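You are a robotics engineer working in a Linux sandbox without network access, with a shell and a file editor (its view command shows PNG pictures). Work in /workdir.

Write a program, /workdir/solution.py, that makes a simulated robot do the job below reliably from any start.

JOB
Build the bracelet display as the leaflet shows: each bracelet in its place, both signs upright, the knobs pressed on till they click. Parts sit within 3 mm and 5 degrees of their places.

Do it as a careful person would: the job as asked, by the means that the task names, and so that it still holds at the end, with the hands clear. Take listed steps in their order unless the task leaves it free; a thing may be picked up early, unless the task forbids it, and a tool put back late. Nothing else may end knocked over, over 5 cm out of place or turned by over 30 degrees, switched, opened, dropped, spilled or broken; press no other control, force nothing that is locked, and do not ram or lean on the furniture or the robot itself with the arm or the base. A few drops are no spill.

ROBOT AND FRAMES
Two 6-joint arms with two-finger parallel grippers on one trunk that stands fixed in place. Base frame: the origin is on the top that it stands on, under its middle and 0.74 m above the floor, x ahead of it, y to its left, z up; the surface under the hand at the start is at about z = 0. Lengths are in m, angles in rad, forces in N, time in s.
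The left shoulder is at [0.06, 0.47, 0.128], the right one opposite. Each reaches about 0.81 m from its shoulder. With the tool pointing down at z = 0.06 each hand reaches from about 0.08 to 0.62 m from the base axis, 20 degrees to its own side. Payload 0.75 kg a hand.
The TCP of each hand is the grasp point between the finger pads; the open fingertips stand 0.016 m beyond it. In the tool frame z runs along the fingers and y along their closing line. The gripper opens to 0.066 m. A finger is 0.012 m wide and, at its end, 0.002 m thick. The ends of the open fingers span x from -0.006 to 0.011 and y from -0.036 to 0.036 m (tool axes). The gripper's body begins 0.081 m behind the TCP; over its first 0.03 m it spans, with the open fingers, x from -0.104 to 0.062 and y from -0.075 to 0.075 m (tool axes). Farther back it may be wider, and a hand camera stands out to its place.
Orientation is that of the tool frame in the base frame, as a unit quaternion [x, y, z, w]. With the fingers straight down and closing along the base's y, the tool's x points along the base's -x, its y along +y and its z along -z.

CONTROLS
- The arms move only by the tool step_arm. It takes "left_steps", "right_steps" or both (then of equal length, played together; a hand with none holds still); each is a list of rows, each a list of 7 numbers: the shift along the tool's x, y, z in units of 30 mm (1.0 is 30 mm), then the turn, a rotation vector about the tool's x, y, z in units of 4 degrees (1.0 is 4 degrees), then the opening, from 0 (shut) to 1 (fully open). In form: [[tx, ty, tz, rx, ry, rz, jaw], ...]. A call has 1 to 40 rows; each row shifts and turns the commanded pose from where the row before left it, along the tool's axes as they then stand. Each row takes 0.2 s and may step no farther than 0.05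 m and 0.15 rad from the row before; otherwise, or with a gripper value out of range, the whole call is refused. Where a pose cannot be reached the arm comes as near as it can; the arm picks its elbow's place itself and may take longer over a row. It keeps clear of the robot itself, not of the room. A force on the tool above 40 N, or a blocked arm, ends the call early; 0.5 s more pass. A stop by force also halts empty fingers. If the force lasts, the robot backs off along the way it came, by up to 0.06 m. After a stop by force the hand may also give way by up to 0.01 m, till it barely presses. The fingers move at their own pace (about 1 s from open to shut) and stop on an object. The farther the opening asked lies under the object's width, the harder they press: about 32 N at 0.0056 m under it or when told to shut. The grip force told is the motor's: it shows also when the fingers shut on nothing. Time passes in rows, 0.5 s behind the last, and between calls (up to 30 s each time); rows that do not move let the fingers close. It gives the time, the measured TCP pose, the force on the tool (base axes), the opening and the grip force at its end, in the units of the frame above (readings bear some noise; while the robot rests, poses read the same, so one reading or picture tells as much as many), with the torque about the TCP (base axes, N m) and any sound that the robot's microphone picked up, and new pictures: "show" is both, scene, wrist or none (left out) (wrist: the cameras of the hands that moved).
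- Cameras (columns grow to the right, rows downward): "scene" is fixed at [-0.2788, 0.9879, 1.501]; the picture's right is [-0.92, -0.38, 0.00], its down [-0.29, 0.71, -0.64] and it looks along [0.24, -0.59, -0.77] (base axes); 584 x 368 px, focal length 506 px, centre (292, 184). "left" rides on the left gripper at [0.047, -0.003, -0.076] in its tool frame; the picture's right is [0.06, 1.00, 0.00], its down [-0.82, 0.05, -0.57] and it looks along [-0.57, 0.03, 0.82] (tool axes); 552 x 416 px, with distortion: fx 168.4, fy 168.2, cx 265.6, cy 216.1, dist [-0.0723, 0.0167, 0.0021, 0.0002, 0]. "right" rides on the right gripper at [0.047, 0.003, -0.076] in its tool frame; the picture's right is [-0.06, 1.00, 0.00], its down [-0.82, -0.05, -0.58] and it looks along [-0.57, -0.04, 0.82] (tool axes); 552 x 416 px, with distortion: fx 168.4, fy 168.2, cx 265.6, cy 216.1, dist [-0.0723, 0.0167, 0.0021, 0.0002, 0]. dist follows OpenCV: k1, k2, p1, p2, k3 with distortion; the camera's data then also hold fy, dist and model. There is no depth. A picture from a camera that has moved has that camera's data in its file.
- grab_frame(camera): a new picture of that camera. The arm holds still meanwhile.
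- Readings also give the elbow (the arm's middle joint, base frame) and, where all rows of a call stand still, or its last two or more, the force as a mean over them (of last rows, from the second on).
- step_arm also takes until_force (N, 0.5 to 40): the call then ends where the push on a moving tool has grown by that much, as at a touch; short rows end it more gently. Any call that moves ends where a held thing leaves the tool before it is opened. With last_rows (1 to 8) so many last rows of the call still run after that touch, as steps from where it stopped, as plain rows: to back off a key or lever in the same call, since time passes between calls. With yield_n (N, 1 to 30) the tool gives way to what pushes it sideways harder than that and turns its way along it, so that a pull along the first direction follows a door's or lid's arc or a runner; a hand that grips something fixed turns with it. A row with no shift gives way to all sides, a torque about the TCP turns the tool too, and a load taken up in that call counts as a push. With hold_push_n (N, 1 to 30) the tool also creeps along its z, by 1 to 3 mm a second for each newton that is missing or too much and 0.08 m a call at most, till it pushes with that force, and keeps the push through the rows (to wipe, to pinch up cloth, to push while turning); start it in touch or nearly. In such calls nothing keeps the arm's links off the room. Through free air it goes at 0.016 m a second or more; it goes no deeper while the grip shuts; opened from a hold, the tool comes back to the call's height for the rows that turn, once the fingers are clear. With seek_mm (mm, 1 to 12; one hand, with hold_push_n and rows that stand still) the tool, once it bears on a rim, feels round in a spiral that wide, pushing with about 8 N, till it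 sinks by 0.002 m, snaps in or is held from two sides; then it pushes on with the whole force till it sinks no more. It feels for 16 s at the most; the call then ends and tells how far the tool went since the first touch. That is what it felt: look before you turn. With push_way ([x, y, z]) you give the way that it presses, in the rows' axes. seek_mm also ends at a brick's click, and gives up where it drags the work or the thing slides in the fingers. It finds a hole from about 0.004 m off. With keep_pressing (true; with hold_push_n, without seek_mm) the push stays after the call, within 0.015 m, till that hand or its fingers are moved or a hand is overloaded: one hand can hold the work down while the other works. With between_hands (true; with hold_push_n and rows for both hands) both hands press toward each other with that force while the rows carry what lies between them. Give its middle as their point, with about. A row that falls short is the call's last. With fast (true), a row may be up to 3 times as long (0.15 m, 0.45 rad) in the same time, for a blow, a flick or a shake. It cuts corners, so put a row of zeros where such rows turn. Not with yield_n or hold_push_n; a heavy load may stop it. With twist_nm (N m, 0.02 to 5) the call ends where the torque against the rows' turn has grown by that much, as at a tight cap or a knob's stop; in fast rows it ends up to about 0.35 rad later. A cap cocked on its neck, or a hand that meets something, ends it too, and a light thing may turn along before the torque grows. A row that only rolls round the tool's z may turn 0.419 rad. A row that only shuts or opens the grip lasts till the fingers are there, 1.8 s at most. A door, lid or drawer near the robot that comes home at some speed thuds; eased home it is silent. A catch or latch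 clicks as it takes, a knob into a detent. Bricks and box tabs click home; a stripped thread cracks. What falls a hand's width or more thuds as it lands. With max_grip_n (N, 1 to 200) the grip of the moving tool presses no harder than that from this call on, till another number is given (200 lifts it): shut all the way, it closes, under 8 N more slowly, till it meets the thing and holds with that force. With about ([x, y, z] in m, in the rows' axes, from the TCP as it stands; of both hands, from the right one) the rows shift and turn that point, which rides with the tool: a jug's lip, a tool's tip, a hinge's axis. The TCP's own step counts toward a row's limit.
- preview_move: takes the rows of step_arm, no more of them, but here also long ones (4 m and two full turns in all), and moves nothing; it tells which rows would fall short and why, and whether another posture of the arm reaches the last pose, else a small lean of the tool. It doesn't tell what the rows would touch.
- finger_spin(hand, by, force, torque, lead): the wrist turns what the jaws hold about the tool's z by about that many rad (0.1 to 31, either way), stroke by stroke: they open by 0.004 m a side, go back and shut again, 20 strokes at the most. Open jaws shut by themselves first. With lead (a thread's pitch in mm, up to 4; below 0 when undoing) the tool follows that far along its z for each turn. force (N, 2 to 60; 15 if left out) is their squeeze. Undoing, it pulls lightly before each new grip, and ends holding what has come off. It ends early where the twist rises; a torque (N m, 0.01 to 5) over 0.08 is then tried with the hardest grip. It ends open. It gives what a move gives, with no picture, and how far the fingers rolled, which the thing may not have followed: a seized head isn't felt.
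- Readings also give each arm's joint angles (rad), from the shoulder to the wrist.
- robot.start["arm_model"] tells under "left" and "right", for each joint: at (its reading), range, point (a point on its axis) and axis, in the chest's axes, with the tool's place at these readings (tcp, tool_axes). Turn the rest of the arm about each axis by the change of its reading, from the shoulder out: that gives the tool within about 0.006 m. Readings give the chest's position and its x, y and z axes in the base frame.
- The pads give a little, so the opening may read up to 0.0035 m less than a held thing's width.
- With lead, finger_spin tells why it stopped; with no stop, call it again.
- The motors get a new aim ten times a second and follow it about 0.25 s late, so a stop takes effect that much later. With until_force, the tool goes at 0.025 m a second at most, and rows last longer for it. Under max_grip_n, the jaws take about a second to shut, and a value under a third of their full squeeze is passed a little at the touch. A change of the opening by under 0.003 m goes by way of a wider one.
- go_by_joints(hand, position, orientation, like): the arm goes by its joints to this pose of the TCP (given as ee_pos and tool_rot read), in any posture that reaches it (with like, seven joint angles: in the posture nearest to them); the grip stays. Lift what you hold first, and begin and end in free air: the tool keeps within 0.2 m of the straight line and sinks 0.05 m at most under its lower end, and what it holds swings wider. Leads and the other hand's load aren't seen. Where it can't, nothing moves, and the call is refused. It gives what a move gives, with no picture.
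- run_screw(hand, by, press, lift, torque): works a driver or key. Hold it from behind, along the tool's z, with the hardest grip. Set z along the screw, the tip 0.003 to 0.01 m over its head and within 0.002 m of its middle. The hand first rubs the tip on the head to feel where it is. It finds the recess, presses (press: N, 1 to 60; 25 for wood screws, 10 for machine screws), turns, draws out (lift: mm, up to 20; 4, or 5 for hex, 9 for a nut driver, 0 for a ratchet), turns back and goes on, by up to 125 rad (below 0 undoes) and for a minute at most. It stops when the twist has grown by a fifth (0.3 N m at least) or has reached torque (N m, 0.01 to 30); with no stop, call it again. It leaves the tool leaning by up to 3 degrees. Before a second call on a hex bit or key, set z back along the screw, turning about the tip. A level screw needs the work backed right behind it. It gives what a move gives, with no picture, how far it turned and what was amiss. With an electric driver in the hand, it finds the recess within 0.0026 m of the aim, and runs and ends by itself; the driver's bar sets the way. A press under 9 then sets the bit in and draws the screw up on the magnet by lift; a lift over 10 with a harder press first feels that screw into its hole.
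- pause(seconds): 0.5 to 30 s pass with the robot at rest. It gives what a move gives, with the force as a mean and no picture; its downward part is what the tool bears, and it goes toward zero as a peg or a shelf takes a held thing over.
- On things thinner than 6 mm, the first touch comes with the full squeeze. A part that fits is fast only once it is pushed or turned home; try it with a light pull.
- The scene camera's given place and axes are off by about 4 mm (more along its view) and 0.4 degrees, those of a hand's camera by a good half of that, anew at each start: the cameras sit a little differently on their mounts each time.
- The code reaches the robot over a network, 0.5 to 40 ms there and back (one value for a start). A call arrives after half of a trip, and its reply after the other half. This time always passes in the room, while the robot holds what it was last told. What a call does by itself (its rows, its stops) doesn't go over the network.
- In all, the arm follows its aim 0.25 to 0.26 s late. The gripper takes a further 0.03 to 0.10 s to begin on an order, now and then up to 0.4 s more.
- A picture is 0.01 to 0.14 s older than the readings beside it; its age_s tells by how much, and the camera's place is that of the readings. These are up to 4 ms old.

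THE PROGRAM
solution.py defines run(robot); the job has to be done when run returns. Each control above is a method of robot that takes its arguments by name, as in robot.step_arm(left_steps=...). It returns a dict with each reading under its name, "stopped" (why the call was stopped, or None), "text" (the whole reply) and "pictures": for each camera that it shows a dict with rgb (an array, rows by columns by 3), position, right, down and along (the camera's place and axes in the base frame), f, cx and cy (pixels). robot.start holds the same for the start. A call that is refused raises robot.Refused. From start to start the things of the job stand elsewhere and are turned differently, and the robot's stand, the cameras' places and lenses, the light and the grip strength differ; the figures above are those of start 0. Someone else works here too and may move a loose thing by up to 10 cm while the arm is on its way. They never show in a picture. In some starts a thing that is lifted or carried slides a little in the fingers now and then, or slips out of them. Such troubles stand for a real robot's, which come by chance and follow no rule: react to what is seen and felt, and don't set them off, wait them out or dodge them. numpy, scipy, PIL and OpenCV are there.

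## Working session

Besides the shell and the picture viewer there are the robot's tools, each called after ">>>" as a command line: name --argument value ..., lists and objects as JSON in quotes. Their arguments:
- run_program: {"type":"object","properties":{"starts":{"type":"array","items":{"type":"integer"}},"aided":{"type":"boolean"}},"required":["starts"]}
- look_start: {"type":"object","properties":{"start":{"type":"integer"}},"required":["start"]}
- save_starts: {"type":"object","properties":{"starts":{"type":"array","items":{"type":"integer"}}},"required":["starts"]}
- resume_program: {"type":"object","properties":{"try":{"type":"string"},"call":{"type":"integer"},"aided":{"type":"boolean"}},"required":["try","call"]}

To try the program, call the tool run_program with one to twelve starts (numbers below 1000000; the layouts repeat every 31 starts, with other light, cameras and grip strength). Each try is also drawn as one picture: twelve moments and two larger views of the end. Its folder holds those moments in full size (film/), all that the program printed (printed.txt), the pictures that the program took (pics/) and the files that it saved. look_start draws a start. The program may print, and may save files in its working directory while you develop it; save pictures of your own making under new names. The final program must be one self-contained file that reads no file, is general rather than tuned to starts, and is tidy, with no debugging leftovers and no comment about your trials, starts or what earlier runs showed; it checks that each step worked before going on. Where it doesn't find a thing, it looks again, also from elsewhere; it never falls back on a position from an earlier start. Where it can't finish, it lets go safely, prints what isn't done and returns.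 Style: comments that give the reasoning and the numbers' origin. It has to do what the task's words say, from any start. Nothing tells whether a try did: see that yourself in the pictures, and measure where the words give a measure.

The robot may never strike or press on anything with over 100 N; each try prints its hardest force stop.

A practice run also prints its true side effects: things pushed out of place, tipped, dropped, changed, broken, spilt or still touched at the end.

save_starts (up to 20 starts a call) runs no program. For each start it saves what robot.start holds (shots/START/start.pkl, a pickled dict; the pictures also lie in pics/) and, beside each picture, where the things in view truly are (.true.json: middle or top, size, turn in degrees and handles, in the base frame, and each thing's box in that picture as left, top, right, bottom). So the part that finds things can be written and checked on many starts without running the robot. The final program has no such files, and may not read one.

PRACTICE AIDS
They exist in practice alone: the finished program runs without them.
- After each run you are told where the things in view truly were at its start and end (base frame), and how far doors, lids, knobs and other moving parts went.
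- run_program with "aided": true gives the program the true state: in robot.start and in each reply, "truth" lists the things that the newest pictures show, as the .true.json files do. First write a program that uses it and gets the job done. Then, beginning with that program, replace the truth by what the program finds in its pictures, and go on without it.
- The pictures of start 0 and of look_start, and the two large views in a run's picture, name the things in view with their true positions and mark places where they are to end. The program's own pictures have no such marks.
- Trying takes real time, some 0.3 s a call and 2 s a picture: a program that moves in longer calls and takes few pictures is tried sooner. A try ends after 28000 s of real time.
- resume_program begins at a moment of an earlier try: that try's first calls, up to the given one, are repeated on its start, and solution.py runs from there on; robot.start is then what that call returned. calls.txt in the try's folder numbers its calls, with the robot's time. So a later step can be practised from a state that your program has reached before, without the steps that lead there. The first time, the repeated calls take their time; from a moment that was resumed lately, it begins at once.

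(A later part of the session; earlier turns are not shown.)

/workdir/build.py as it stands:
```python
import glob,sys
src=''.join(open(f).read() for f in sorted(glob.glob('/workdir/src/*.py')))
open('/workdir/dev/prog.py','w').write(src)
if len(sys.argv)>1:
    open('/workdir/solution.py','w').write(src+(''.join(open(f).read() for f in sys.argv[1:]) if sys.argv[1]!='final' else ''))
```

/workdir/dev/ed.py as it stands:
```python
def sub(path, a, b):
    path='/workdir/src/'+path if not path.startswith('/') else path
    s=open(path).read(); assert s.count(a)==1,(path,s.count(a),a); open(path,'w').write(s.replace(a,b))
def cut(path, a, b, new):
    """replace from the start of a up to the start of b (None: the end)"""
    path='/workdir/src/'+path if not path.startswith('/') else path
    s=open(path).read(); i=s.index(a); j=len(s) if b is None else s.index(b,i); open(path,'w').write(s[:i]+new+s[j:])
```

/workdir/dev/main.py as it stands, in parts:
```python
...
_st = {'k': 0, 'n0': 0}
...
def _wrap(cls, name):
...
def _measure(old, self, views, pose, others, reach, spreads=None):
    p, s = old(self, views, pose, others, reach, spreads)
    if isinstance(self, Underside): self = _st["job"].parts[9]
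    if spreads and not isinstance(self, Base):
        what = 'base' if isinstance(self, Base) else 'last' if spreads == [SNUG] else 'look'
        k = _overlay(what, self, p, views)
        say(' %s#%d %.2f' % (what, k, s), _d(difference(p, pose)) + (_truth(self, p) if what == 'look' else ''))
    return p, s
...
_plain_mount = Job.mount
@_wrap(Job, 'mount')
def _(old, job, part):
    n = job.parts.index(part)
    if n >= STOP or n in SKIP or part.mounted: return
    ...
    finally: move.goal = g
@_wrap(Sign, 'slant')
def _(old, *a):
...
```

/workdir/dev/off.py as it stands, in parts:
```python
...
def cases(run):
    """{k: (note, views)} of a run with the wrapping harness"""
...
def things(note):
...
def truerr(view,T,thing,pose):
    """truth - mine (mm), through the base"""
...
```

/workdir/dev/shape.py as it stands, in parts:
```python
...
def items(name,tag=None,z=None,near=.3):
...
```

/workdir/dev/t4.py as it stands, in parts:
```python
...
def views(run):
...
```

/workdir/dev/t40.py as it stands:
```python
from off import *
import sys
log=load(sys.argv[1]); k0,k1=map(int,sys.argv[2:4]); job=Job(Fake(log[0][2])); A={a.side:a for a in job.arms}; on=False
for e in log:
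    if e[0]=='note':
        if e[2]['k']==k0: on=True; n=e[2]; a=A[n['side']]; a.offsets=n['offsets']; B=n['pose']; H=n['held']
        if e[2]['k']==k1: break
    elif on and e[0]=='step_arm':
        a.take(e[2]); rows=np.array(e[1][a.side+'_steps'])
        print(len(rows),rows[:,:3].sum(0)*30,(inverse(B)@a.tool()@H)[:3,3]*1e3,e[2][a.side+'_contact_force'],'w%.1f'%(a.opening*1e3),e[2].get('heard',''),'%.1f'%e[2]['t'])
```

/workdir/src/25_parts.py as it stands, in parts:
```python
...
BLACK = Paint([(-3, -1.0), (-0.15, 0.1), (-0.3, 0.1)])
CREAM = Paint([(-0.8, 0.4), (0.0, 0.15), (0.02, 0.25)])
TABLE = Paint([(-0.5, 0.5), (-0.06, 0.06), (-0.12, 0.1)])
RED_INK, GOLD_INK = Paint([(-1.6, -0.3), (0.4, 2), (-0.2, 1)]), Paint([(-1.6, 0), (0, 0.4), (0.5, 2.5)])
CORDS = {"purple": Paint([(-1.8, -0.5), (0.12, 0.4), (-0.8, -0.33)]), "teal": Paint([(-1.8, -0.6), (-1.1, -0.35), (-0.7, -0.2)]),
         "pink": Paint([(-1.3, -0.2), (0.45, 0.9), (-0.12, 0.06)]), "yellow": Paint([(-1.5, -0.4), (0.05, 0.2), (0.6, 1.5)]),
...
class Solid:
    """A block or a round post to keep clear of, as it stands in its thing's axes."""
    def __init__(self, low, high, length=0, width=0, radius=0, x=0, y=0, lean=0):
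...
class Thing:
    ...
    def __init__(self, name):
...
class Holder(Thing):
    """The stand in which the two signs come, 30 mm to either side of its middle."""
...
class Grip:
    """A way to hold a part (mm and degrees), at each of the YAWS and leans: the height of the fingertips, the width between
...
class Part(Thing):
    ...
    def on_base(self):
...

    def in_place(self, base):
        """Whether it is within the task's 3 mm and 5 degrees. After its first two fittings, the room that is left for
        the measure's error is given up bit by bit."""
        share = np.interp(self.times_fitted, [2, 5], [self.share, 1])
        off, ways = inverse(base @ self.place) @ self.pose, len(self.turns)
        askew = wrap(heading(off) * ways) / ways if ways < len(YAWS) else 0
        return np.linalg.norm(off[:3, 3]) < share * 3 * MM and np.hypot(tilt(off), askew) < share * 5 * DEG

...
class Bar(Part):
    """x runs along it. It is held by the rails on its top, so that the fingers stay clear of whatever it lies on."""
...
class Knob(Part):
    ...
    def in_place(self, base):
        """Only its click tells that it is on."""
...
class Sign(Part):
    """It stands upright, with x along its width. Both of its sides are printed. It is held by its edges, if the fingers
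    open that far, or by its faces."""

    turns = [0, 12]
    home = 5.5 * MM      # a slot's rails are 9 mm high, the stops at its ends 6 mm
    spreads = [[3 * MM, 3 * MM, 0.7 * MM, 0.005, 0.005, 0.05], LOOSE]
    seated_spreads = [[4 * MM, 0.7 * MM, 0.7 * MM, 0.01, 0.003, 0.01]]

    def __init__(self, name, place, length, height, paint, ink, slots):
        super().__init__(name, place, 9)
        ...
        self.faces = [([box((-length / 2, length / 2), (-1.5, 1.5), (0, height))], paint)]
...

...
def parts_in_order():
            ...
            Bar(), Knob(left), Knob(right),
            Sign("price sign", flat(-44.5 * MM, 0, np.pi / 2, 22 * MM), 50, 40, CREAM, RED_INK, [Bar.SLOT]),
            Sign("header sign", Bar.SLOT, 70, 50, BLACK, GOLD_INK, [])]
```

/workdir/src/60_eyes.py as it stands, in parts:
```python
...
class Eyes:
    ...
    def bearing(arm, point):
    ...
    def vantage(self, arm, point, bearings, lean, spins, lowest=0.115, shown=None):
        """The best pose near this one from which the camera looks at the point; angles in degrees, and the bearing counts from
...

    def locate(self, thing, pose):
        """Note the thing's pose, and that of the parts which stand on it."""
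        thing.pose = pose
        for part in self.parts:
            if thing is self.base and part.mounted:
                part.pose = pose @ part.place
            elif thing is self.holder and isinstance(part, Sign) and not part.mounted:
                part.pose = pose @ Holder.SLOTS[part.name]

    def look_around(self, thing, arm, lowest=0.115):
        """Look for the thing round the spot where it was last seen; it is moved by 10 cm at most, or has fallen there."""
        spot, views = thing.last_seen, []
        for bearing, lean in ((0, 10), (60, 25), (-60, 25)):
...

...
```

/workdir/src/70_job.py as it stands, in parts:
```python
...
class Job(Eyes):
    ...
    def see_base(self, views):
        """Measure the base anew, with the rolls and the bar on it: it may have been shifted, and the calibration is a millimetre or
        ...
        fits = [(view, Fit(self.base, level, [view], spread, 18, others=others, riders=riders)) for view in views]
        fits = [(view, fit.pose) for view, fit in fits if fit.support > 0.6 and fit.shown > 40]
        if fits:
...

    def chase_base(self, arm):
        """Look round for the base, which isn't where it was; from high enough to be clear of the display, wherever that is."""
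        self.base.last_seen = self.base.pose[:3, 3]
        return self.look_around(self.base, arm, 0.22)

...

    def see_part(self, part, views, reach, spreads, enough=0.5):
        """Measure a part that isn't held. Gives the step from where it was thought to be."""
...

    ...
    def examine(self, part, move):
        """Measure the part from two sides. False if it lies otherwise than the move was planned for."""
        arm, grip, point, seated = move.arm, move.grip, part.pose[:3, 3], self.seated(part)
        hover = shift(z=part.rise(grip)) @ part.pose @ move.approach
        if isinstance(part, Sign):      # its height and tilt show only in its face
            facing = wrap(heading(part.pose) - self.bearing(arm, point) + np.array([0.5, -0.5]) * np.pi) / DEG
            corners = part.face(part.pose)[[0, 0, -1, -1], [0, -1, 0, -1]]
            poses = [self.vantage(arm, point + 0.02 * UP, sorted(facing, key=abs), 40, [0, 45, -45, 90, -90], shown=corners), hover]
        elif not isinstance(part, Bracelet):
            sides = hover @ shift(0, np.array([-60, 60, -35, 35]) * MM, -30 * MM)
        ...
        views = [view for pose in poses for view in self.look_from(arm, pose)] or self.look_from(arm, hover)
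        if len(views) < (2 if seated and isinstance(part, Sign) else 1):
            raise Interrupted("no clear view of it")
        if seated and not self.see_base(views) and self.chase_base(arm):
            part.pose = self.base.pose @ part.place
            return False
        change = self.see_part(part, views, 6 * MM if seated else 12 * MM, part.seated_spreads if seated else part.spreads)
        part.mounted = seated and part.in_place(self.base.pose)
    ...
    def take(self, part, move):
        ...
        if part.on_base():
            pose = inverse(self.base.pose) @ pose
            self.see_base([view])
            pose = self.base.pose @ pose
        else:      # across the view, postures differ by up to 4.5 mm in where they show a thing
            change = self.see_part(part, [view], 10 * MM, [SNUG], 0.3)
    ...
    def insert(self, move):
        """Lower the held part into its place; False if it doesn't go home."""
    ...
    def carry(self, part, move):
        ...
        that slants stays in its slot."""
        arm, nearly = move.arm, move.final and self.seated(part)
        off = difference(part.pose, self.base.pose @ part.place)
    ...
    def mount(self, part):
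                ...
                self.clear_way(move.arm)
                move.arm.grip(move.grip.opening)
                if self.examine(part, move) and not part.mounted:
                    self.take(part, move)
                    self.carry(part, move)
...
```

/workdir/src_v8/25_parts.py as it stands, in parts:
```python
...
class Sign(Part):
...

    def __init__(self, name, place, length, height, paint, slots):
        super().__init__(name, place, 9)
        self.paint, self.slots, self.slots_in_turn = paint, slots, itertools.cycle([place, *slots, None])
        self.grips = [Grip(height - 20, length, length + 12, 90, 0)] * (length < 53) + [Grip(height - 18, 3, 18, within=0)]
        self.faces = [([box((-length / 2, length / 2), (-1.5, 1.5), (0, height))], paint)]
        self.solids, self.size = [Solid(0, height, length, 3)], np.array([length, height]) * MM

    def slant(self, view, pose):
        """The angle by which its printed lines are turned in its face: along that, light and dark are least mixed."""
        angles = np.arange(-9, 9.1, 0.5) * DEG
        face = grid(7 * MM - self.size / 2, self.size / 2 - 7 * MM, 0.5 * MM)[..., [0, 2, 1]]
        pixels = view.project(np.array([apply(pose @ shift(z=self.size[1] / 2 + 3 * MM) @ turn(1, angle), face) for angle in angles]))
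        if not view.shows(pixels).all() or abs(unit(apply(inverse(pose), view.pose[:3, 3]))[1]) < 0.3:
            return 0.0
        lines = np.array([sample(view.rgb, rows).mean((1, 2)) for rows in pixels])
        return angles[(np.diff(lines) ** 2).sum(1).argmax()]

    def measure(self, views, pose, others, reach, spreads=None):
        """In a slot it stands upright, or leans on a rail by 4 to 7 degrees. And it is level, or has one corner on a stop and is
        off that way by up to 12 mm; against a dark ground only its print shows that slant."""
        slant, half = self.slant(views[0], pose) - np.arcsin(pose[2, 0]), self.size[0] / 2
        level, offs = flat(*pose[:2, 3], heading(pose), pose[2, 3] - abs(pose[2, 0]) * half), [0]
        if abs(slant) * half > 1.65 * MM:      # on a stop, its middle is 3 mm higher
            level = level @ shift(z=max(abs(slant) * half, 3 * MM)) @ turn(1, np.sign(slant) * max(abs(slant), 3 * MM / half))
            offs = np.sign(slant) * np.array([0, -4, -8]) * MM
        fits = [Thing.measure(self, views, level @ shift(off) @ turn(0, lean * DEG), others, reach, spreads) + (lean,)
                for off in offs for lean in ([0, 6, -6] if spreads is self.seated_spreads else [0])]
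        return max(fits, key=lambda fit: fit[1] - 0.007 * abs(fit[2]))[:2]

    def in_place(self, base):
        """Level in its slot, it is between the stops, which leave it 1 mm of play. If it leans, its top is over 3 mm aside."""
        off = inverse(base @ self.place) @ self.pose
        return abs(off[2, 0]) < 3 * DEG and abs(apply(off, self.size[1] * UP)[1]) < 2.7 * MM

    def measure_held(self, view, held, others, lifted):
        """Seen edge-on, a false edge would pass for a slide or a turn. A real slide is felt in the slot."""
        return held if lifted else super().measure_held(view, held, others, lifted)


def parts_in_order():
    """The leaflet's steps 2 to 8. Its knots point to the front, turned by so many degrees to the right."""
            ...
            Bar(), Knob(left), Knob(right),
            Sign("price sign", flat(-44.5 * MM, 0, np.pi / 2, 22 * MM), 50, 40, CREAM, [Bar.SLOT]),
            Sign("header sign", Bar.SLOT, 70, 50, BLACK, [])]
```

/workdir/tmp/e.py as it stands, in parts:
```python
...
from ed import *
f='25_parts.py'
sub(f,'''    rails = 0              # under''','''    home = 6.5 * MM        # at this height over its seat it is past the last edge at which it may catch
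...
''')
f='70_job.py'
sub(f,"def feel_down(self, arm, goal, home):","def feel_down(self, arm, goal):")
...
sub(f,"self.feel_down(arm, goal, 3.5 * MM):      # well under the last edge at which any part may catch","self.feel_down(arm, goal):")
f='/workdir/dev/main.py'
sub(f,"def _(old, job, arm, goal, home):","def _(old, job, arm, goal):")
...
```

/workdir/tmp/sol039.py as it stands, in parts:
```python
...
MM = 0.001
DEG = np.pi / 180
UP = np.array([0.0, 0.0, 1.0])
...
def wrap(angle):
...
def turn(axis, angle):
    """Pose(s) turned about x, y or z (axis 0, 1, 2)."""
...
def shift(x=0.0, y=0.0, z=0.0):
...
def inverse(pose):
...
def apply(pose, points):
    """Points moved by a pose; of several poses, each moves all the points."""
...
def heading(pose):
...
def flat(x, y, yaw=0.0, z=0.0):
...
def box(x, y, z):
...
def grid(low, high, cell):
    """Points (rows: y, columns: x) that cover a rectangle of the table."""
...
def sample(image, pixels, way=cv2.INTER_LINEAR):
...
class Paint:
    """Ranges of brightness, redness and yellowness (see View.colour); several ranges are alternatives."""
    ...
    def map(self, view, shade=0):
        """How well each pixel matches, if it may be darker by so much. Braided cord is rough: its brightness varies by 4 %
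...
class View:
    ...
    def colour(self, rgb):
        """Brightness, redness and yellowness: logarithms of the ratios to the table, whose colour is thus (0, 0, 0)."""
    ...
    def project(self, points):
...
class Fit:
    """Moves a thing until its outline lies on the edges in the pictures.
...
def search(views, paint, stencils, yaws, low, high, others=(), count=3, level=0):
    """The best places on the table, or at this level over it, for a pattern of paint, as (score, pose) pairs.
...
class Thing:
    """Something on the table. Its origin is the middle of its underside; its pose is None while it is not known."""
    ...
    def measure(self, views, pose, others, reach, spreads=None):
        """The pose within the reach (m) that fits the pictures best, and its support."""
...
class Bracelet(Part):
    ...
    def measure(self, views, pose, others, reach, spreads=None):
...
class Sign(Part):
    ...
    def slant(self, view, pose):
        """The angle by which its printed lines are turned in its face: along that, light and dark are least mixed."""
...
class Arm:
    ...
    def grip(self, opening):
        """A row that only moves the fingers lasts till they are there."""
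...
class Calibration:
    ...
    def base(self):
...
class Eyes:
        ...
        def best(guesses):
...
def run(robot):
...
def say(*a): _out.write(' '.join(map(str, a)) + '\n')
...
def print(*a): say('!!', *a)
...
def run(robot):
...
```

```bash
cd /workdir && cat > dev/t99.py <<'E'
from off import *
from multiprocessing import Pool
def pattern(t,view,pose,angle=0,margin=np.zeros(2)):
    rows=grid(7*MM-t.size/2-margin,t.size/2-7*MM+margin,.5*MM)[...,[0,2,1]]
    b=view.colour(sample(view.rgb,view.project(apply(pose@shift(z=t.size[1]/2+3*MM)@turn(1,angle),rows))))[...,CH]
    b=cv2.GaussianBlur(b,(0,0),(1.5),sigmaY=SY)-cv2.GaussianBlur(b,(0,0),HP)
    return b
CH=0;HP=6;SY=2
def side(view,pose): return int(np.sign(apply(inverse(pose),view.pose[:3,3])[1]))
def match(t,tpl,view,pose):
    s=side(view,pose); best=[]
    for a in np.arange(-10,10.1,1)*DEG:
        r=cv2.matchTemplate(pattern(t,view,pose,a,np.array([12,7])*MM),np.ascontiguousarray(tpl[:,::s]),cv2.TM_CCOEFF_NORMED)
        z,x=np.unravel_index(r.argmax(),r.shape); best.append((r.max(),a/DEG,x*.5-12,z*.5-7))
    return max(best)
def one(run):
    C=cases(run); out=[]; last=None; TP={}
    for k,(n,V) in C.items():
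        if 'sign' not in n['thing'] or n['what']!='look' or len(V)<2 or V[0].rgb.tobytes()==last: continue
        last=V[0].rgb.tobytes(); T=things(n); t=[x for x in T if x.name==n['thing']][0]; G=T[0].pose@t.place
        seated=np.linalg.norm((G-n['pose'])[:3,3])<.02; start=G if seated else t.pose; t.pose=start
        oth=[x for x in T if x is not t and x.pose is not None]
        if seated:      # as see_base does
            for v in V:
                f=Fit(T[0],T[0].pose,[v],[.005,.005,.002,.005,.005,.02],18,others=oth[1:]+[t],riders=[p for p in T if p.mounted and isinstance(p,(Roll,Bar))])
                if f.support>.6: v.pose,v.covers=T[0].pose@inverse(f.pose)@v.pose,{}
        if t.name not in TP:
            p,s=Thing.measure(t,V,start,oth,.012,t.spreads)
            if s>.5: TP[t.name]=pattern(t,V[0],p)[:,::side(V[0],p)]
            continue
        tr=[x for x in V[0].truth if x['name']==t.name]
        if not tr: continue
        start=flat(*start[:2,3],heading(start),start[2,3])
        tr=tr[0]; e=truerr(V[0],T,t,start); ex=(inverse(start)[:3,:3]@e)
        m=match(t,TP[t.name],V[0],start); old=t.slant(V[0],start)/DEG
        kind='absent' if np.linalg.norm(e)>30 or tr['tilt']>45 else 'level' if tr['tilt']<3 else 'slant' if tr['centre'][2]-start[2,3]-t.size[1]/2>.0015 else 'lean'
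        out.append((run[5:],k,t.name[0],'hold' if start[2,3]<.015 else 'base' if start[2,3]<.05 else 'bar',kind,tr['tilt'],*m,old,ex[0],ex[2]))
    return out
if __name__=='__main__':
  R=[x for o in Pool(6).map(one,sorted(r for a in sys.argv[1:] for r in glob.glob('runs/%s*'%a))) for x in o]
  pickle.dump(R,open('tmp/t99.pkl','wb'))
  import itertools as it
  for key,g in it.groupby(sorted(R,key=lambda x:x[2:5]),key=lambda x:x[2:5]):
    g=list(g); a=np.array([x[5:] for x in g],float); P=lambda v:np.percentile(v,[0,5,50,95,100])
    print(*key,len(g),'score',P(a[:,1]),*(['slant',P(np.abs(a[:,2])),'old',P(np.abs(a[:,5])),'dx',P(a[:,3]-a[:,6])[[0,2,4]],'dz',P(a[:,4]-a[:,7])[[0,2,4]]] if key[2]!='absent' else []))
E
time python3 dev/t99.py 036 037 038 039
```

```text
h bar lean 15 score [0.8  0.83 0.87 0.94 0.95] slant [0.  0.  0.  1.9 4. ] old [0.   0.   0.5  1.55 4.  ] dx [-1.39 -0.27  0.45] dz [-5.48  0.5   2.5 ]
h bar level 105 score [0.91 0.92 0.95 0.96 0.96] slant [0. 0. 0. 1. 1.] old [0.  0.  0.5 0.5 1. ] dx [-2.29 -0.59  0.92] dz [-2.   -1.01  0.01]
h bar slant 48 score [0.9  0.93 0.95 0.96 0.96] slant [4. 4. 5. 6. 6.] old [4.5  4.67 5.5  6.   6.5 ] dx [-1.95 -0.65  0.81] dz [-4.   -1.47 -0.5 ]
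p bar absent 16 score [0.17 0.17 0.19 0.73 0.74]
p bar lean 3 score [0.8  0.8  0.81 0.83 0.83] slant [0.  0.  0.  0.9 1. ] old [0.   0.   0.   0.45 0.5 ] dx [-0.14  0.05  0.63] dz [3.98 4.52 5.02]
p bar level 6 score [0.89 0.9  0.92 0.95 0.96] slant [0.   0.   0.   0.75 1.  ] old [0.   0.   0.25 0.5  0.5 ] dx [-1.05  0.38  0.73] dz [-2.5 -1.   2.5]
p bar slant 2 score [0.7  0.7  0.76 0.81 0.82] slant [1.   1.05 1.5  1.95 2.  ] old [0.5  0.55 1.   1.45 1.5 ] dx [1.25 1.6  1.94] dz [3.25 4.19 5.13]
p base absent 17 score [0.15 0.22 0.33 0.37 0.37]
p base level 60 score [0.84 0.9  0.94 0.96 0.97] slant [0. 0. 0. 0. 1.] old [0.  0.  0.5 2.  3. ] dx [-0.38  0.71  2.07] dz [-2.   -0.    2.01]
p base slant 79 score [0.83 0.89 0.94 0.95 0.97] slant [7. 7. 7. 8. 9.] old [4.5 4.5 7.5 9.  9. ] dx [-0.7   0.76  2.36] dz [-4.99 -0.49  2.01]
p hold absent 14 score [0.22 0.22 0.23 0.27 0.28]
p hold level 24 score [0.83 0.83 0.85 0.86 0.95] slant [0. 0. 0. 0. 0.] old [1.  1.5 9.  9.  9. ] dx [-0.85 -0.5   0.76] dz [-0.97  0.01  2.52]
real	1m4.177s
user	1m59.139s
sys	0m3.786s
```

```bash
cd /workdir && python3 dev/t40.py runs/039_start10 84 85 | cut -c1-120 | head -8; grep -c "top bar: it isn't in the fingers" runs/03*/out.txt | grep -v ":0"; grep -h "^!!" runs/039_start{27,10,37,3,13,8}/out.txt | cut -c1-100; python3 dev/ov.py 039_start10 2 0.8 83.1 84 86 87
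```

```text
3 [-0.17  1.31 21.67] [-1.4   0.24  9.13] [1.6, 3.2, 4.6] w29.9  548.8
1 [-0.   -1.75 -7.43] [-2.47  0.33  9.26] [1.0, 2.1, -0.7] w29.9  549.6
1 [-2.23 -0.1   0.11] [-2.36 -0.12  9.17] [-0.1, 1.6, 1.2] w29.9  550.3
1 [-0.25 -0.05  0.07] [-0.78 -0.84  8.92] [0.2, 4.3, 0.8] w29.9  551.1
1 [ 2.02  1.09 -0.13] [-1.02 -0.62  8.91] [1.6, 5.0, -0.1] w29.9  551.8
1 [0.38 0.24 0.06] [-1.2  -0.52  8.82] [1.5, 6.7, -0.3] w29.9  552.6
1 [ 0.57 -0.5   0.13] [-2.31 -0.12  8.33] [2.7, 8.2, 1.0] w29.9  553.3
1 [-1.99 -0.53 -3.48] [-4.11  0.28  8.93] [-2.6, -8.5, -2.7] w29.9  554.0
runs/030_start23/out.txt:1
runs/031_start30/out.txt:1
runs/039_start10/out.txt:1
runs/039_start7/out.txt:3
!! top bar: it isn't where it was
!! find top bar [100.3 -122.0 4.6] T[-32.9 29.0 -1.9]y-0
!! top bar: no grasp is in reach and clear
!! find top bar [66.3 -90.1 3.4] T[3.7 -0.4 0.2]y0
!! RESULT  1.7/0/0/0 head 359.8/-100/23/0
!! RESULT  1.7/0/0/0 head 0.8/0/0/0
!! The display is built.
!! top bar: it isn't in the fingers
!! find top bar [161.4 -100.1 1.9] T[1.4 -4.4 0.5]y0
!! RESULT  0.6/0/1/0 head 279.4/-100/86/0
!! RESULT  0.6/0/1/0 head 1.8/0/0/0
!! The display is built.
!! find base [382.4 -49.2 -0.0]
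!! RESULT  0.7/0/0/0 head 357.8/-100/43/0
!! RESULT  0.7/0/0/0 head 1.1/0/-1/0
!! The display is built.
!! brass knob: it doesn't go into its place
!! RESULT  1.8/0/0/0 head 329.9/-100/18/0
!! RESULT  1.8/0/0/0 head 1.0/0/0/0
!! The display is built.
!! RESULT  0.5/0/0/0 head 321.4/-100/21/0
!! RESULT  0.5/0/0/0 head 2.0/0/0/0
!! The display is built.
!! RESULT  1.3/0/0/0 head 264.7/-100/23/0
!! RESULT  1.3/0/0/0 head 0.2/0/0/0
!! The display is built.
```

View /workdir/tmp/a.png

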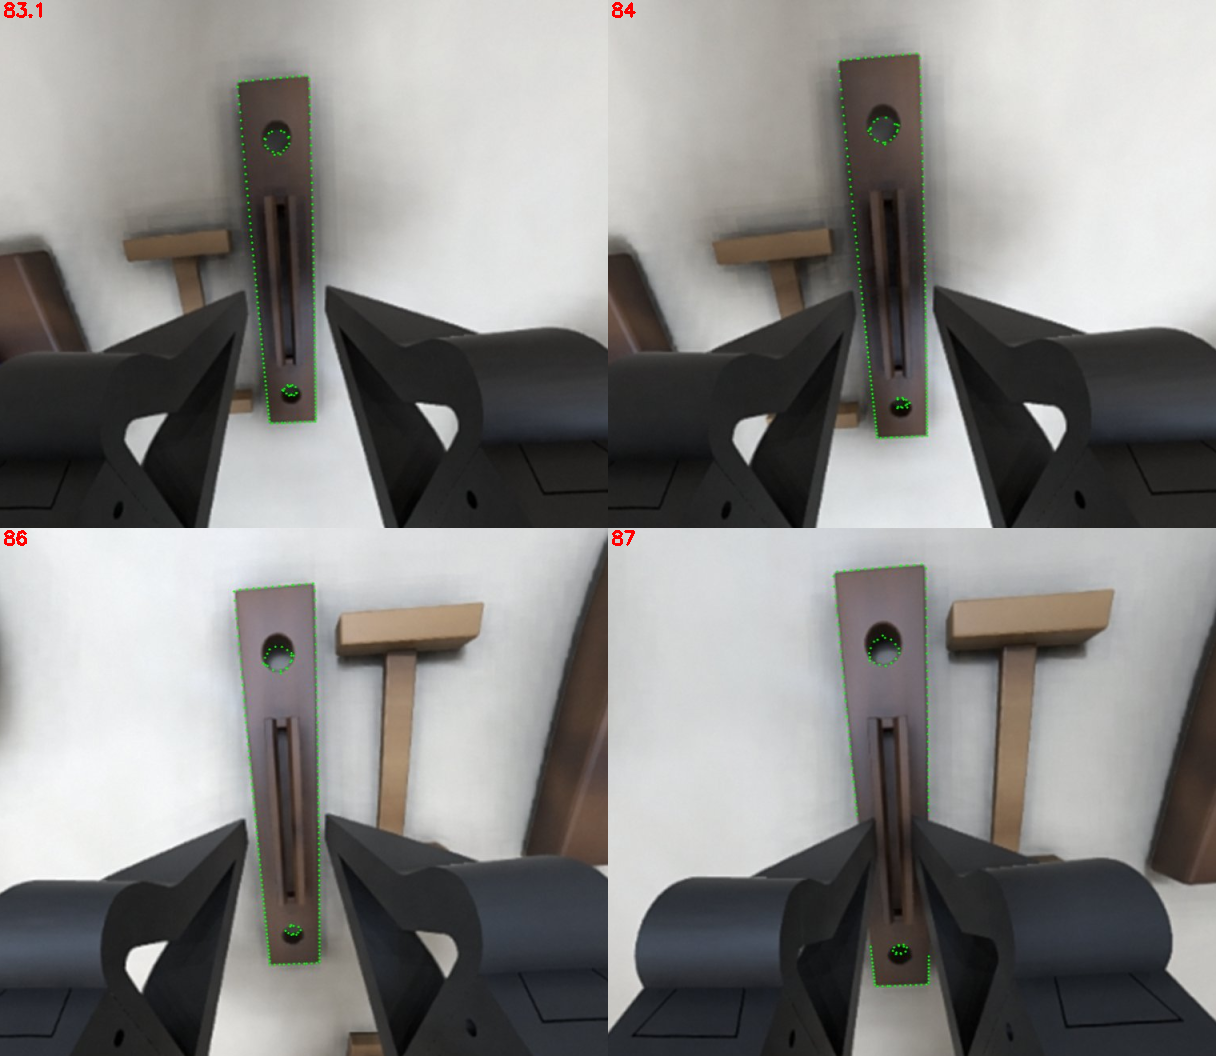

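```bash
cd /workdir && python3 dev/t40.py runs/039_start10 84 85 | cut -c1-120 | sed -n 9,16p; grep -B4 -A6 "find base" runs/039_start37/out.txt | cut -c1-110; grep -B12 -A16 "knob: it doesn't" runs/039_start3/out.txt | cut -c1-130
python3 - <<'E'
import sys; sys.path.insert(0,'dev')
from ed import *
sub('25_parts.py','''RED_INK, GOLD_INK = Paint([(-1.6, -0.3), (0.4, 2), (-0.2, 1)]), Paint([(-1.6, 0), (0, 0.4), (0.5, 2.5)])
''','')
cut('25_parts.py','''    def __init__(self, name, place, length, height, paint, ink, slots):''','''    def in_place(self, base):
        """Level in its slot''','''    def __init__(self, name, place, length, height, paint, slots):
        super().__init__(name, place, 9)
        self.paint, self.slots, self.slots_in_turn = paint, slots, itertools.cycle([*slots, place, None])
        self.grips = [Grip(height - 20, length, length + 12, 90, 0)] * (length < 53) + [Grip(height - 18, 3, 18, within=0)]
        self.faces = [([box((-length / 2, length / 2), (-1.5, 1.5), (0, height))], paint)]
        self.solids, self.size = [Solid(0, height, length, 3)], np.array([length, height]) * MM
        self.middle = shift(z=(height / 2 + 3) * MM)      # of what a slot's rails leave in sight
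        self.lettering = None                             # as it is seen in the holder

    def face(self, pose, margin=0):
        """Rows of points, half a millimetre apart, on its printed part and a margin round that."""
        half = self.size / 2 - 7 * MM + margin
        return apply(pose, grid(-half, half, 0.5 * MM)[..., [0, 2, 1]])

    def read(self, view, middle, margin=0):
        """The fine light and dark of its face, in the order of reading; and whether that is along x (1) or against it (-1)."""
        way = int(np.sign(apply(inverse(middle), view.pose[:3, 3])[1]))
        bright = view.colour(sample(view.rgb, view.project(self.face(middle, margin))))[:, ::way, 0]
        return cv2.GaussianBlur(bright, (0, 0), 2) - cv2.GaussianBlur(bright, (0, 0), 6), way

    def find_lettering(self, view, level):
        """Where its lettering shows near this pose: the correlation, the slant, and how far it is off along x."""
        margin, found = np.array([12, 7]) * MM, []
        for slant in np.arange(-10, 11) * DEG:
            face, way = self.read(view, level @ self.middle @ turn(1, slant), margin)
            _, likeness, _, (column, _) = cv2.minMaxLoc(cv2.matchTemplate(face, self.lettering, cv2.TM_CCOEFF_NORMED))
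            found.append((likeness, slant, way * (column * 0.5 * MM - margin[0])))
        return max(found)

    def measure(self, views, pose, others, reach, spreads=None):
        """Once it has been handled, it may have a corner on a slot's stop, which slants it by 5 degrees or more; and it may lean on
        a rail by 4 to 7. An empty slot has edges too, but there the lettering correlates by under 0.4, on the sign by over 0.7."""
        if len(views) == 1 or self.taken_from is None:
            pose, support = super().measure(views, pose, others, reach, spreads)
            if len(views) > 1:      # the first of two is of its face
                self.lettering, _ = self.read(views[0], pose @ self.middle)
            return pose, support
        half = self.size[0] / 2
        level = flat(*pose[:2, 3], heading(pose), pose[2, 3] - abs(pose[2, 0]) * half)
        likeness, slant, off = self.find_lettering(views[0], level)
        slant *= abs(slant) > 2.5 * DEG
        pose = level @ shift(off, 0, abs(slant) * half) @ self.middle @ turn(1, slant) @ inverse(self.middle)
        fits = [Thing.measure(self, views, pose @ turn(0, lean * DEG), others, reach, spreads) + (lean,) for lean in (0, 6, -6)]
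        pose, support, _ = max(fits, key=lambda fit: fit[1] - 0.007 * abs(fit[2]))
        return pose, min(likeness, support + 0.1)      # against the table, half of its outline may fade away

''')
sub('25_parts.py','50, 40, CREAM, RED_INK, [Bar.SLOT])','50, 40, CREAM, [Bar.SLOT])')
sub('25_parts.py','70, 50, BLACK, GOLD_INK, [])','70, 50, BLACK, [])')
sub('25_parts.py','''    seated_spreads = [[4 * MM, 0.7 * MM''','''    seated_spreads = [[2 * MM, 0.7 * MM''')
cut('60_eyes.py','''    def locate(self''','''    def look_around''','''    def locate(self, thing, pose):
        """Note the thing's pose, and that of the parts which stand on it."""
        for part in self.parts:
            if thing is self.base and part.mounted:
                part.pose = pose @ part.place
            elif thing is self.base and part.pose is not None and part.on_base():
                part.pose = pose @ inverse(thing.pose) @ part.pose
            elif thing is self.holder and isinstance(part, Sign) and not part.mounted:
                part.pose = pose @ Holder.SLOTS[part.name]
        thing.pose = pose

''')
sub('70_job.py','fit.support > 0.6 and fit.shown > 40]','fit.support > 0.6 and fit.shown > 20]')
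cut('70_job.py','''        self.base.last_seen = self.base.pose[:3, 3]''','''    def see_part(''','''        before, self.base.last_seen = self.base.pose, self.base.pose[:3, 3]
        found = self.look_around(self.base, arm, 0.22)
        if self.base.pose[:3, 0] @ before[:3, 0] < 0:      # with its pegs covered it looks the same both ways round
            self.locate(self.base, self.base.pose @ turn(2, np.pi))
        return found

    def seat(self, part):
        """The place or the spare slot on the base in which the part is, if any."""
        for seat in [part.place, *(part.slots or [])]:
            if np.linalg.norm((self.base.pose @ seat - part.pose)[:3, 3]) < 15 * MM:
                return seat

''')
sub('70_job.py','part.pose[:3, 3], self.seated(part)','part.pose[:3, 3], self.seat(part) is not None')
cut('70_job.py','''            facing = wrap(''','''        elif not isinstance(part, Bracelet):''','''            facing = min(wrap(heading(part.pose) - self.bearing(arm, point) + np.array([0.5, -0.5]) * np.pi) / DEG, key=abs)
            bearings = facing + np.array([0, 20, -20, 180, 160, 200])
            corners = part.face(part.pose @ part.middle)[[0, 0, -1, -1], [0, -1, 0, -1]]
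            poses = [self.vantage(arm, point + 0.02 * UP, bearings, 40, [0, 45, -45, 90, -90], shown=corners), hover]
''')
sub('70_job.py','(2 if seated and isinstance(part, Sign) else 1)','(2 if isinstance(part, Sign) else 1)')
sub('70_job.py','''            part.pose = self.base.pose @ part.place
            return False
        change''','''            return False
        change''')
sub('70_job.py','''            pose = inverse(self.base.pose) @ pose
            self.see_base([view])
            pose = self.base.pose @ pose
''','''            self.see_base([view])
            pose = part.pose
''')
sub('70_job.py','move.final and self.seated(part)','move.final and self.seat(part) is part.place')
sub('70_job.py','''                move.arm.grip(move.grip.opening)
                if self.examine''','''                move.arm.grip(move.grip.opening)
                move.arm.command_known = False      # over a thousand rows, the sum of them drifts by 3 mm
                if self.examine''')
E
grep -n "seated(" src/*.py dev/main.py
```

```text
1 [-0.92 -0.13  3.66] [-1.47 -0.39  8.42] [0.2, 2.4, 0.6] w29.9  554.7
1 [-0.01 -0.11 -4.4 ] [-2.51  0.13  8.76] [-0.7, -1.5, -3.0] w29.9  555.5
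1 [-0.18  0.03  3.87] [-2.61  0.23  8.88] [0.5, -0.3, 0.4] w29.9  556.2
1 [-0.36 -0.08 -0.09] [-2.42  0.14  8.97] [-1.1, -4.4, 0.1] w29.9  556.9
1 [-0.39 -0.09 -0.13] [-0.34 -0.23  8.46] [1.8, 5.5, 0.1] w29.9  557.6
1 [0. 0. 0.] [-0.29 -0.26  8.38] [2.2, 7.7, 0.9] w26.8  558.5
1 [0. 0. 0.] [-0.37 -0.7   8.4 ] [0.2, -2.9, -0.8] w29.4  560.6
3 [  5.49   0.3  -40.12] [-2.37 -0.18 38.32] [-0.7, -2.5, -6.6] w29.4  561.7
 held#92 0.91 w11.9 [-0.0 0.5 -0.1][-0.7 -0.4 -0.1]
 held#93 0.89  [0.2 -0.0 -0.3][-0.5 -0.2 0.1]
 held#94 0.63  [-0.3 -0.5 -3.9][-0.1 2.9 -0.7] T[0.5 -0.2 -5.4]y-1t2
 base#95 1.00 [0.0 0.0 -0.8]
!! find base [382.4 -49.2 -0.0]
 held#96 0.76  [0.3 0.0 0.5][-0.2 -0.5 0.2] T[-0.7 0.3 -4.0]y-1t2
 base#97 1.00 [-0.2 0.1 0.0]
 feel 17 13 10 9 o9 o9 o9 o5
 release [0.5 0.8 3.9]
 base#98 0.98/0.95 [1.2 0.8 -0.2]
 look#99 0.69 [0.4 -0.1 0.8][-0.2 0.1 -0.2] T[0.8 1.7 -0.6]y-1
 base#103 0.85 [0.1 0.3 1.1]
 feel 7 -0
 release [-0.9 -0.3 -2.2] snap
CHECKPOINT 10 call 551 t 620.7 cpu 23
brass c551 r g0 y300 l-24 $0.0 
 look#104 1.00 [1.1 -0.0 -0.5][-0.0 0.0 -2.2] T[-0.1 -1.0 3.0]
 last#105 0.94 [0.1 -0.2 -0.0][0.0 -0.0 0.0]
 held#106  w20.9 [0.1 -0.3 0.1][-0.0 0.0 -0.0]
 held#107   [-0.0 0.0 0.0][0.0 0.0 0.0]
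 held#108   [-0.0 -0.0 0.0][-0.0 0.0 -0.0] T[1.3 -0.9 2.2]
 base#109 0.89 [-0.7 0.4 -0.4]
 feel 8 8 o8 o8 o7 o7 o8 o7 o8 o2
!! brass knob: it doesn't go into its place
 held#110   [0.0 0.0 0.0][0.0 -0.0 -0.0]
 release [-0.2 -0.2 0.1]
brass c606 r g0 y315 l-24 $0.0 
 look#111 1.00 [-0.1 -0.1 -0.1][0.0 -0.0 -0.5] T[-0.8 -0.5 -0.3]
 last#112 0.91 [0.1 0.0 -0.0][-0.0 -0.0 -0.0]
 held#113  w20.9 [-0.3 -0.2 -0.1][-0.0 -0.0 -0.0]
 held#114   [0.0 0.0 0.0][0.0 0.0 -0.0]
 held#115   [-0.0 -0.0 0.0][-0.0 0.0 0.0] T[-1.0 0.7 1.1]t1
 base#116 0.85 [0.2 0.0 0.1]
 feel 7 1
 release [-0.5 -0.9 -1.3] snap
CHECKPOINT 11 call 633 t 701.0 cpu 25
price c633 r g0 y90 l-24 $1.1 
 look#117 0.92 [-1.9 0.2 -0.4][0.0 -0.0 0.0] T[3.0 -0.8 0.6]y0
 last#118 0.93 [-0.2 0.3 -0.1][-0.0 -0.0 -0.1]
 held#119 0.99 w48.8 [-0.1 -0.0 -0.1][-0.1 0.5 0.2]
```

```bash
cd /workdir && python3 - <<'E'
import sys; sys.path.insert(0,'dev')
from ed import *
cut('/workdir/dev/main.py',"@_wrap(Sign, 'slant')","@_wrap(Job, 'mount')\ndef _(old, job, part):\n    old(job, part); n",'''@_wrap(Sign, 'measure')
def _(old, self, views, pose, *a):
    _st['quiet'] = True
    try: p, s = old(self, views, pose, *a)
    finally: _st['quiet'] = False
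    return _measure(lambda *a: (p, s), self, views, pose, *a)
@_wrap(Sign, 'find_lettering')
def _(old, *a):
    r = old(*a); say(' letters %.2f %.0f %.1f' % (r[0], r[1] / DEG, r[2] / MM)); return r
''')
sub('/workdir/dev/main.py',"if spreads and not isinstance(self, Base):","if spreads and not isinstance(self, Base) and not _st.get('quiet'):")
E
python3 build.py && cat > dev/t91.py <<'E'
from off import *
from multiprocessing import Pool
def one(run):
    C=cases(run); out=[]; last=None; TP={}
    for k,(n,V) in C.items():
        if 'sign' not in n['thing'] or n['what']!='look' or len(V)<2 or V[0].rgb.tobytes()==last: continue
        last=V[0].rgb.tobytes(); T=things(n); t=[x for x in T if x.name==n['thing']][0]; start=t.pose; seated=False
        for S in [t.place,*t.slots]:
            G=T[0].pose@S
            if np.linalg.norm((G-n['pose'])[:3,3])<.02: seated=True; start=G
        oth=[x for x in T if x is not t and x.pose is not None]; t.pose=start
        if seated:      # as see_base does
            for v in V:
                f=Fit(T[0],T[0].pose,[v],[.005,.005,.002,.005,.005,.02],18,others=oth[1:]+[t],riders=[p for p in T if p.mounted and isinstance(p,(Roll,Bar))])
                if f.support>.6: v.pose,v.covers=T[0].pose@inverse(f.pose)@v.pose,{}
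        if t.name in TP: t.lettering=TP[t.name]; t.taken_from=start
        p,s=t.measure(V,start,oth,.006 if seated else .012,t.seated_spreads if seated else t.spreads)
        if t.name not in TP and s>.5: TP[t.name]=t.lettering
        tr=[x for x in V[0].truth if x['name']==t.name]
        if not tr: continue
        tr=tr[0]; e=truerr(V[0],T,t,start); e2=inverse(p)[:3,:3]@truerr(V[0],T,t,p)
        sl=-np.arcsin(p[2,0])/DEG; ln=apply(inverse(start)@p,t.size[1]*UP)[1]*1e3
        kind='absent' if np.linalg.norm(e)>30 or tr['tilt']>45 else 'level' if tr['tilt']<3 else 'slant' if tr['centre'][2]-start[2,3]-t.size[1]/2>.0015 else 'lean'
        out.append((run[5:],k,t.name[0],'hold' if start[2,3]<.015 else 'base' if start[2,3]<.05 else 'bar',kind,tr['tilt'],sl,ln,s,e2))
    return out
R=[x for o in Pool(6).map(one,sorted(r for a in sys.argv[1:] for r in glob.glob('runs/%s*'%a))) for x in o]
import itertools as it
for key,g in it.groupby(sorted(R,key=lambda x:x[2:5]),key=lambda x:x[2:5]):
    g=list(g); print(*key,len(g),'support',np.sort([x[8] for x in g])[[0,min(1,len(g)-1),len(g)//2,-1]],'slant',np.sort(np.abs([x[6] for x in g]))[[0,-1]],'lean',np.sort(np.abs([x[7] for x in g]))[[0,min(1,len(g)-1),-min(3,len(g)),-min(2,len(g)),-1]],'err',np.abs([x[9] for x in g]).max(0))
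    for x in g:
        if key[2]=='lean' and abs(x[7])<3 or key[2]=='level' and key[1]!='hold' and np.hypot(x[6],x[7])>2.3 or key[2]!='absent' and x[8]<.65: print('    ',x[0],x[1],'t%d'%x[5],'%.1f %.1f %.2f'%x[6:9],np.array(x[9]))
E
time python3 dev/t91.py 036 037 038 039
```

```text
h bar lean 15 support [0.84 0.87 0.89 0.95] slant [0.   4.01] lean [1.05 2.72 6.27 6.3  6.41] err [1.23 2.42 1.2 ]
     038_start22 229 t5 -4.0 -1.0 0.95 [0.34 1.68 0.81]
     038_start6 214 t3 -0.0 -2.7 0.94 [0.13 1.43 1.2 ]
     038_start6 218 t3 -0.0 -2.8 0.94 [0.35 1.49 1.07]
h bar level 105 support [0.85 0.86 0.96 0.97] slant [0.  0.2] lean [0.   0.   1.09 1.23 1.3 ] err [2.24 2.62 1.47]
h bar slant 48 support [0.81 0.86 0.96 0.97] slant [4.   6.01] lean [0.02 0.02 1.26 1.65 3.11] err [1.78 2.41 1.62]
h hold level 22 support [0.76 0.84 0.97 1.  ] slant [0.01 1.33] lean [0.09 0.18 2.28 2.42 3.67] err [2.7  3.7  3.31]
p bar absent 16 support [0.2  0.2  0.26 0.46] slant [0.   3.01] lean [0.98 1.08 4.1  4.1  4.1 ] err [273.64 189.73 141.34]
p bar lean 5 support [0.78 0.78 0.79 0.8 ] slant [0.   0.03] lean [2.22 3.59 3.85 4.27 5.33] err [0.93 1.35 1.66]
     039_start151 141 t7 -0.0 2.2 0.78 [0.08 0.01 1.28]
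p bar level 6 support [0.69 0.7  0.91 0.94] slant [0.01 0.03] lean [0.11 0.17 0.18 0.23 1.02] err [1.56 2.02 0.92]
p base absent 17 support [0.17 0.27 0.38 0.42] slant [0. 9.] lean [0.14 0.26 6.16 6.19 6.74] err [255.09 199.36  94.01]
p base level 60 support [0.82 0.82 0.94 0.97] slant [0.   0.07] lean [0.05 0.05 1.05 1.06 1.13] err [1.78 1.42 1.5 ]
p base slant 79 support [0.72 0.81 0.93 0.96] slant [6.13 8.99] lean [0.01 0.01 1.19 2.23 3.12] err [1.57 2.99 1.45]
p hold absent 14 support [0.24 0.24 0.25 0.31] slant [0.1  8.45] lean [4.01 4.76 8.57 9.78 9.93] err [431.07 283.38 154.03]
p hold level 50 support [0.74 0.8  0.83 1.  ] slant [0.   0.47] lean [0.02 0.03 1.95 2.12 2.67] err [3.83 2.75 4.69]
real	1m11.330s
user	2m14.088s
sys	0m3.456s
```

```bash
cd /workdir && sed -i 's/correlates by under 0.4, on the sign by over 0.7/correlates by under 0.45, on the sign by over 0.7/' src/25_parts.py && python3 - <<'E'
import glob,re
n=0
for r in sorted(glob.glob('runs/0[23]*')):
    if int(r[5:8])<28: continue
    try: t=open(r+'/out.txt').read()
    except: continue
    for blk in re.split(r'CHECKPOINT',t):
        m=re.search(r'\n(purple|teal|pink|yellow|white|grey) c',blk)
        if not m or 'DROP' in blk: continue
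        seq=[]; ys=[]
        for l in blk.split('\n'):
            if re.match(r'(purple|teal|pink|yellow|white|grey) c',l): p=l.split(); seq.append('|'+' '.join(p[2:6])+('R' if 'relay' in l else ''))
            y=re.search(r'(look|held)#\d+.*\]y(-?\d+)',l)
            if y: seq.append(y.group(1)[0]+y.group(2)); ys.append(abs(int(y.group(2))))
            w=re.search(r' w([\d.]+)',l)
            if w: seq.append('w'+w.group(1))
        n+=1
        if ys and max(ys[1:] or [0])>=3: print(r[5:],m.group(1),*seq[:34])
print(n)
E
```

```text
028_start39 teal |r g0 y225 l24 l3 |r g0 y195 l24 l3 w60.9 h2 h3 l4 |r g0 y345 l36 l4 h4 w61.2 h4 l3
028_start39 white |r g0 y315 l24 l1 |r g0 y345 l24 l1 w60.8 h-0 h0 l23 |r g0 y315 l12 l23 |r g0 y315 l12 l24 |r g0 y315 l12 l24 |r g0 y315 l12 l-0 h19 w62.6 h19 l8 |r g0 y225 l24 l8 h7 w61.1 h7 l7 |r g0 y315 l12 l7 h14 w61.3 h14 l15 |r g0 y225 l24 l15
030_start16 white |l g0 y135 l24 l-3 w61.9 h-5 h-6 l-5 |r g0 y315 l12 l-5 h-5 w61.3 h-5 l-4 |r g0 y225 l12 l-4 h-4 w61.5 h-4 l-4
030_start25 teal |r g0 y315 l36 l-0 |r g0 y315 l36 l-1 |r g0 y315 l24 l-1 w61.4 h-4 h-4 l-3 |r g0 y345 l36 l-3 h-3 w61.4 h-3 l-3
031_start28 white |r g0 y315 l12 l-3 w61.1 h-3 h-3 l-2
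031_start29 teal |r g0 y195 l24 l1 w60.9 h1 h1 l0 |r g0 y315 l36 l0 h-3 w60.9 h-3 l-1 |r g0 y195 l36 l-1 h-2 w60.9 h-1 l-1
031_start39 teal |r g0 y225 l24 l1 w60.6 h1 h1 l3 |r g0 y345 l36 l3 h2 w60.9 h3 l3
031_start45 white |l g2 y225 l-12R l-1 w9.4 |r g0 y225 l12 l-3 w61.3 h-2 h-2 l-2 |r g0 y225 l12 l-2 h-2 w61.5 h-2 l-0
039_start28 teal |r g0 y345 l24 l-1 w60.9 h-0 h0 l4 |r g0 y15 l36 l4 h4 w61.1 h4 l3 |r g0 y315 l36 l3 h2 w61.1 h3 l2
039_start3 white |r g0 y225 l12 l-3 w61.2 h-3 h-3 l-2 |r g0 y225 l12 l-2 h-2 w60.7 h-2 l-1
039_start8 white |r g0 y315 l24 l-2 w61.3 h-4 h-4 l-4 |r g0 y315 l24 l-3 h-3 w61.9 h-4 l-2
220
```

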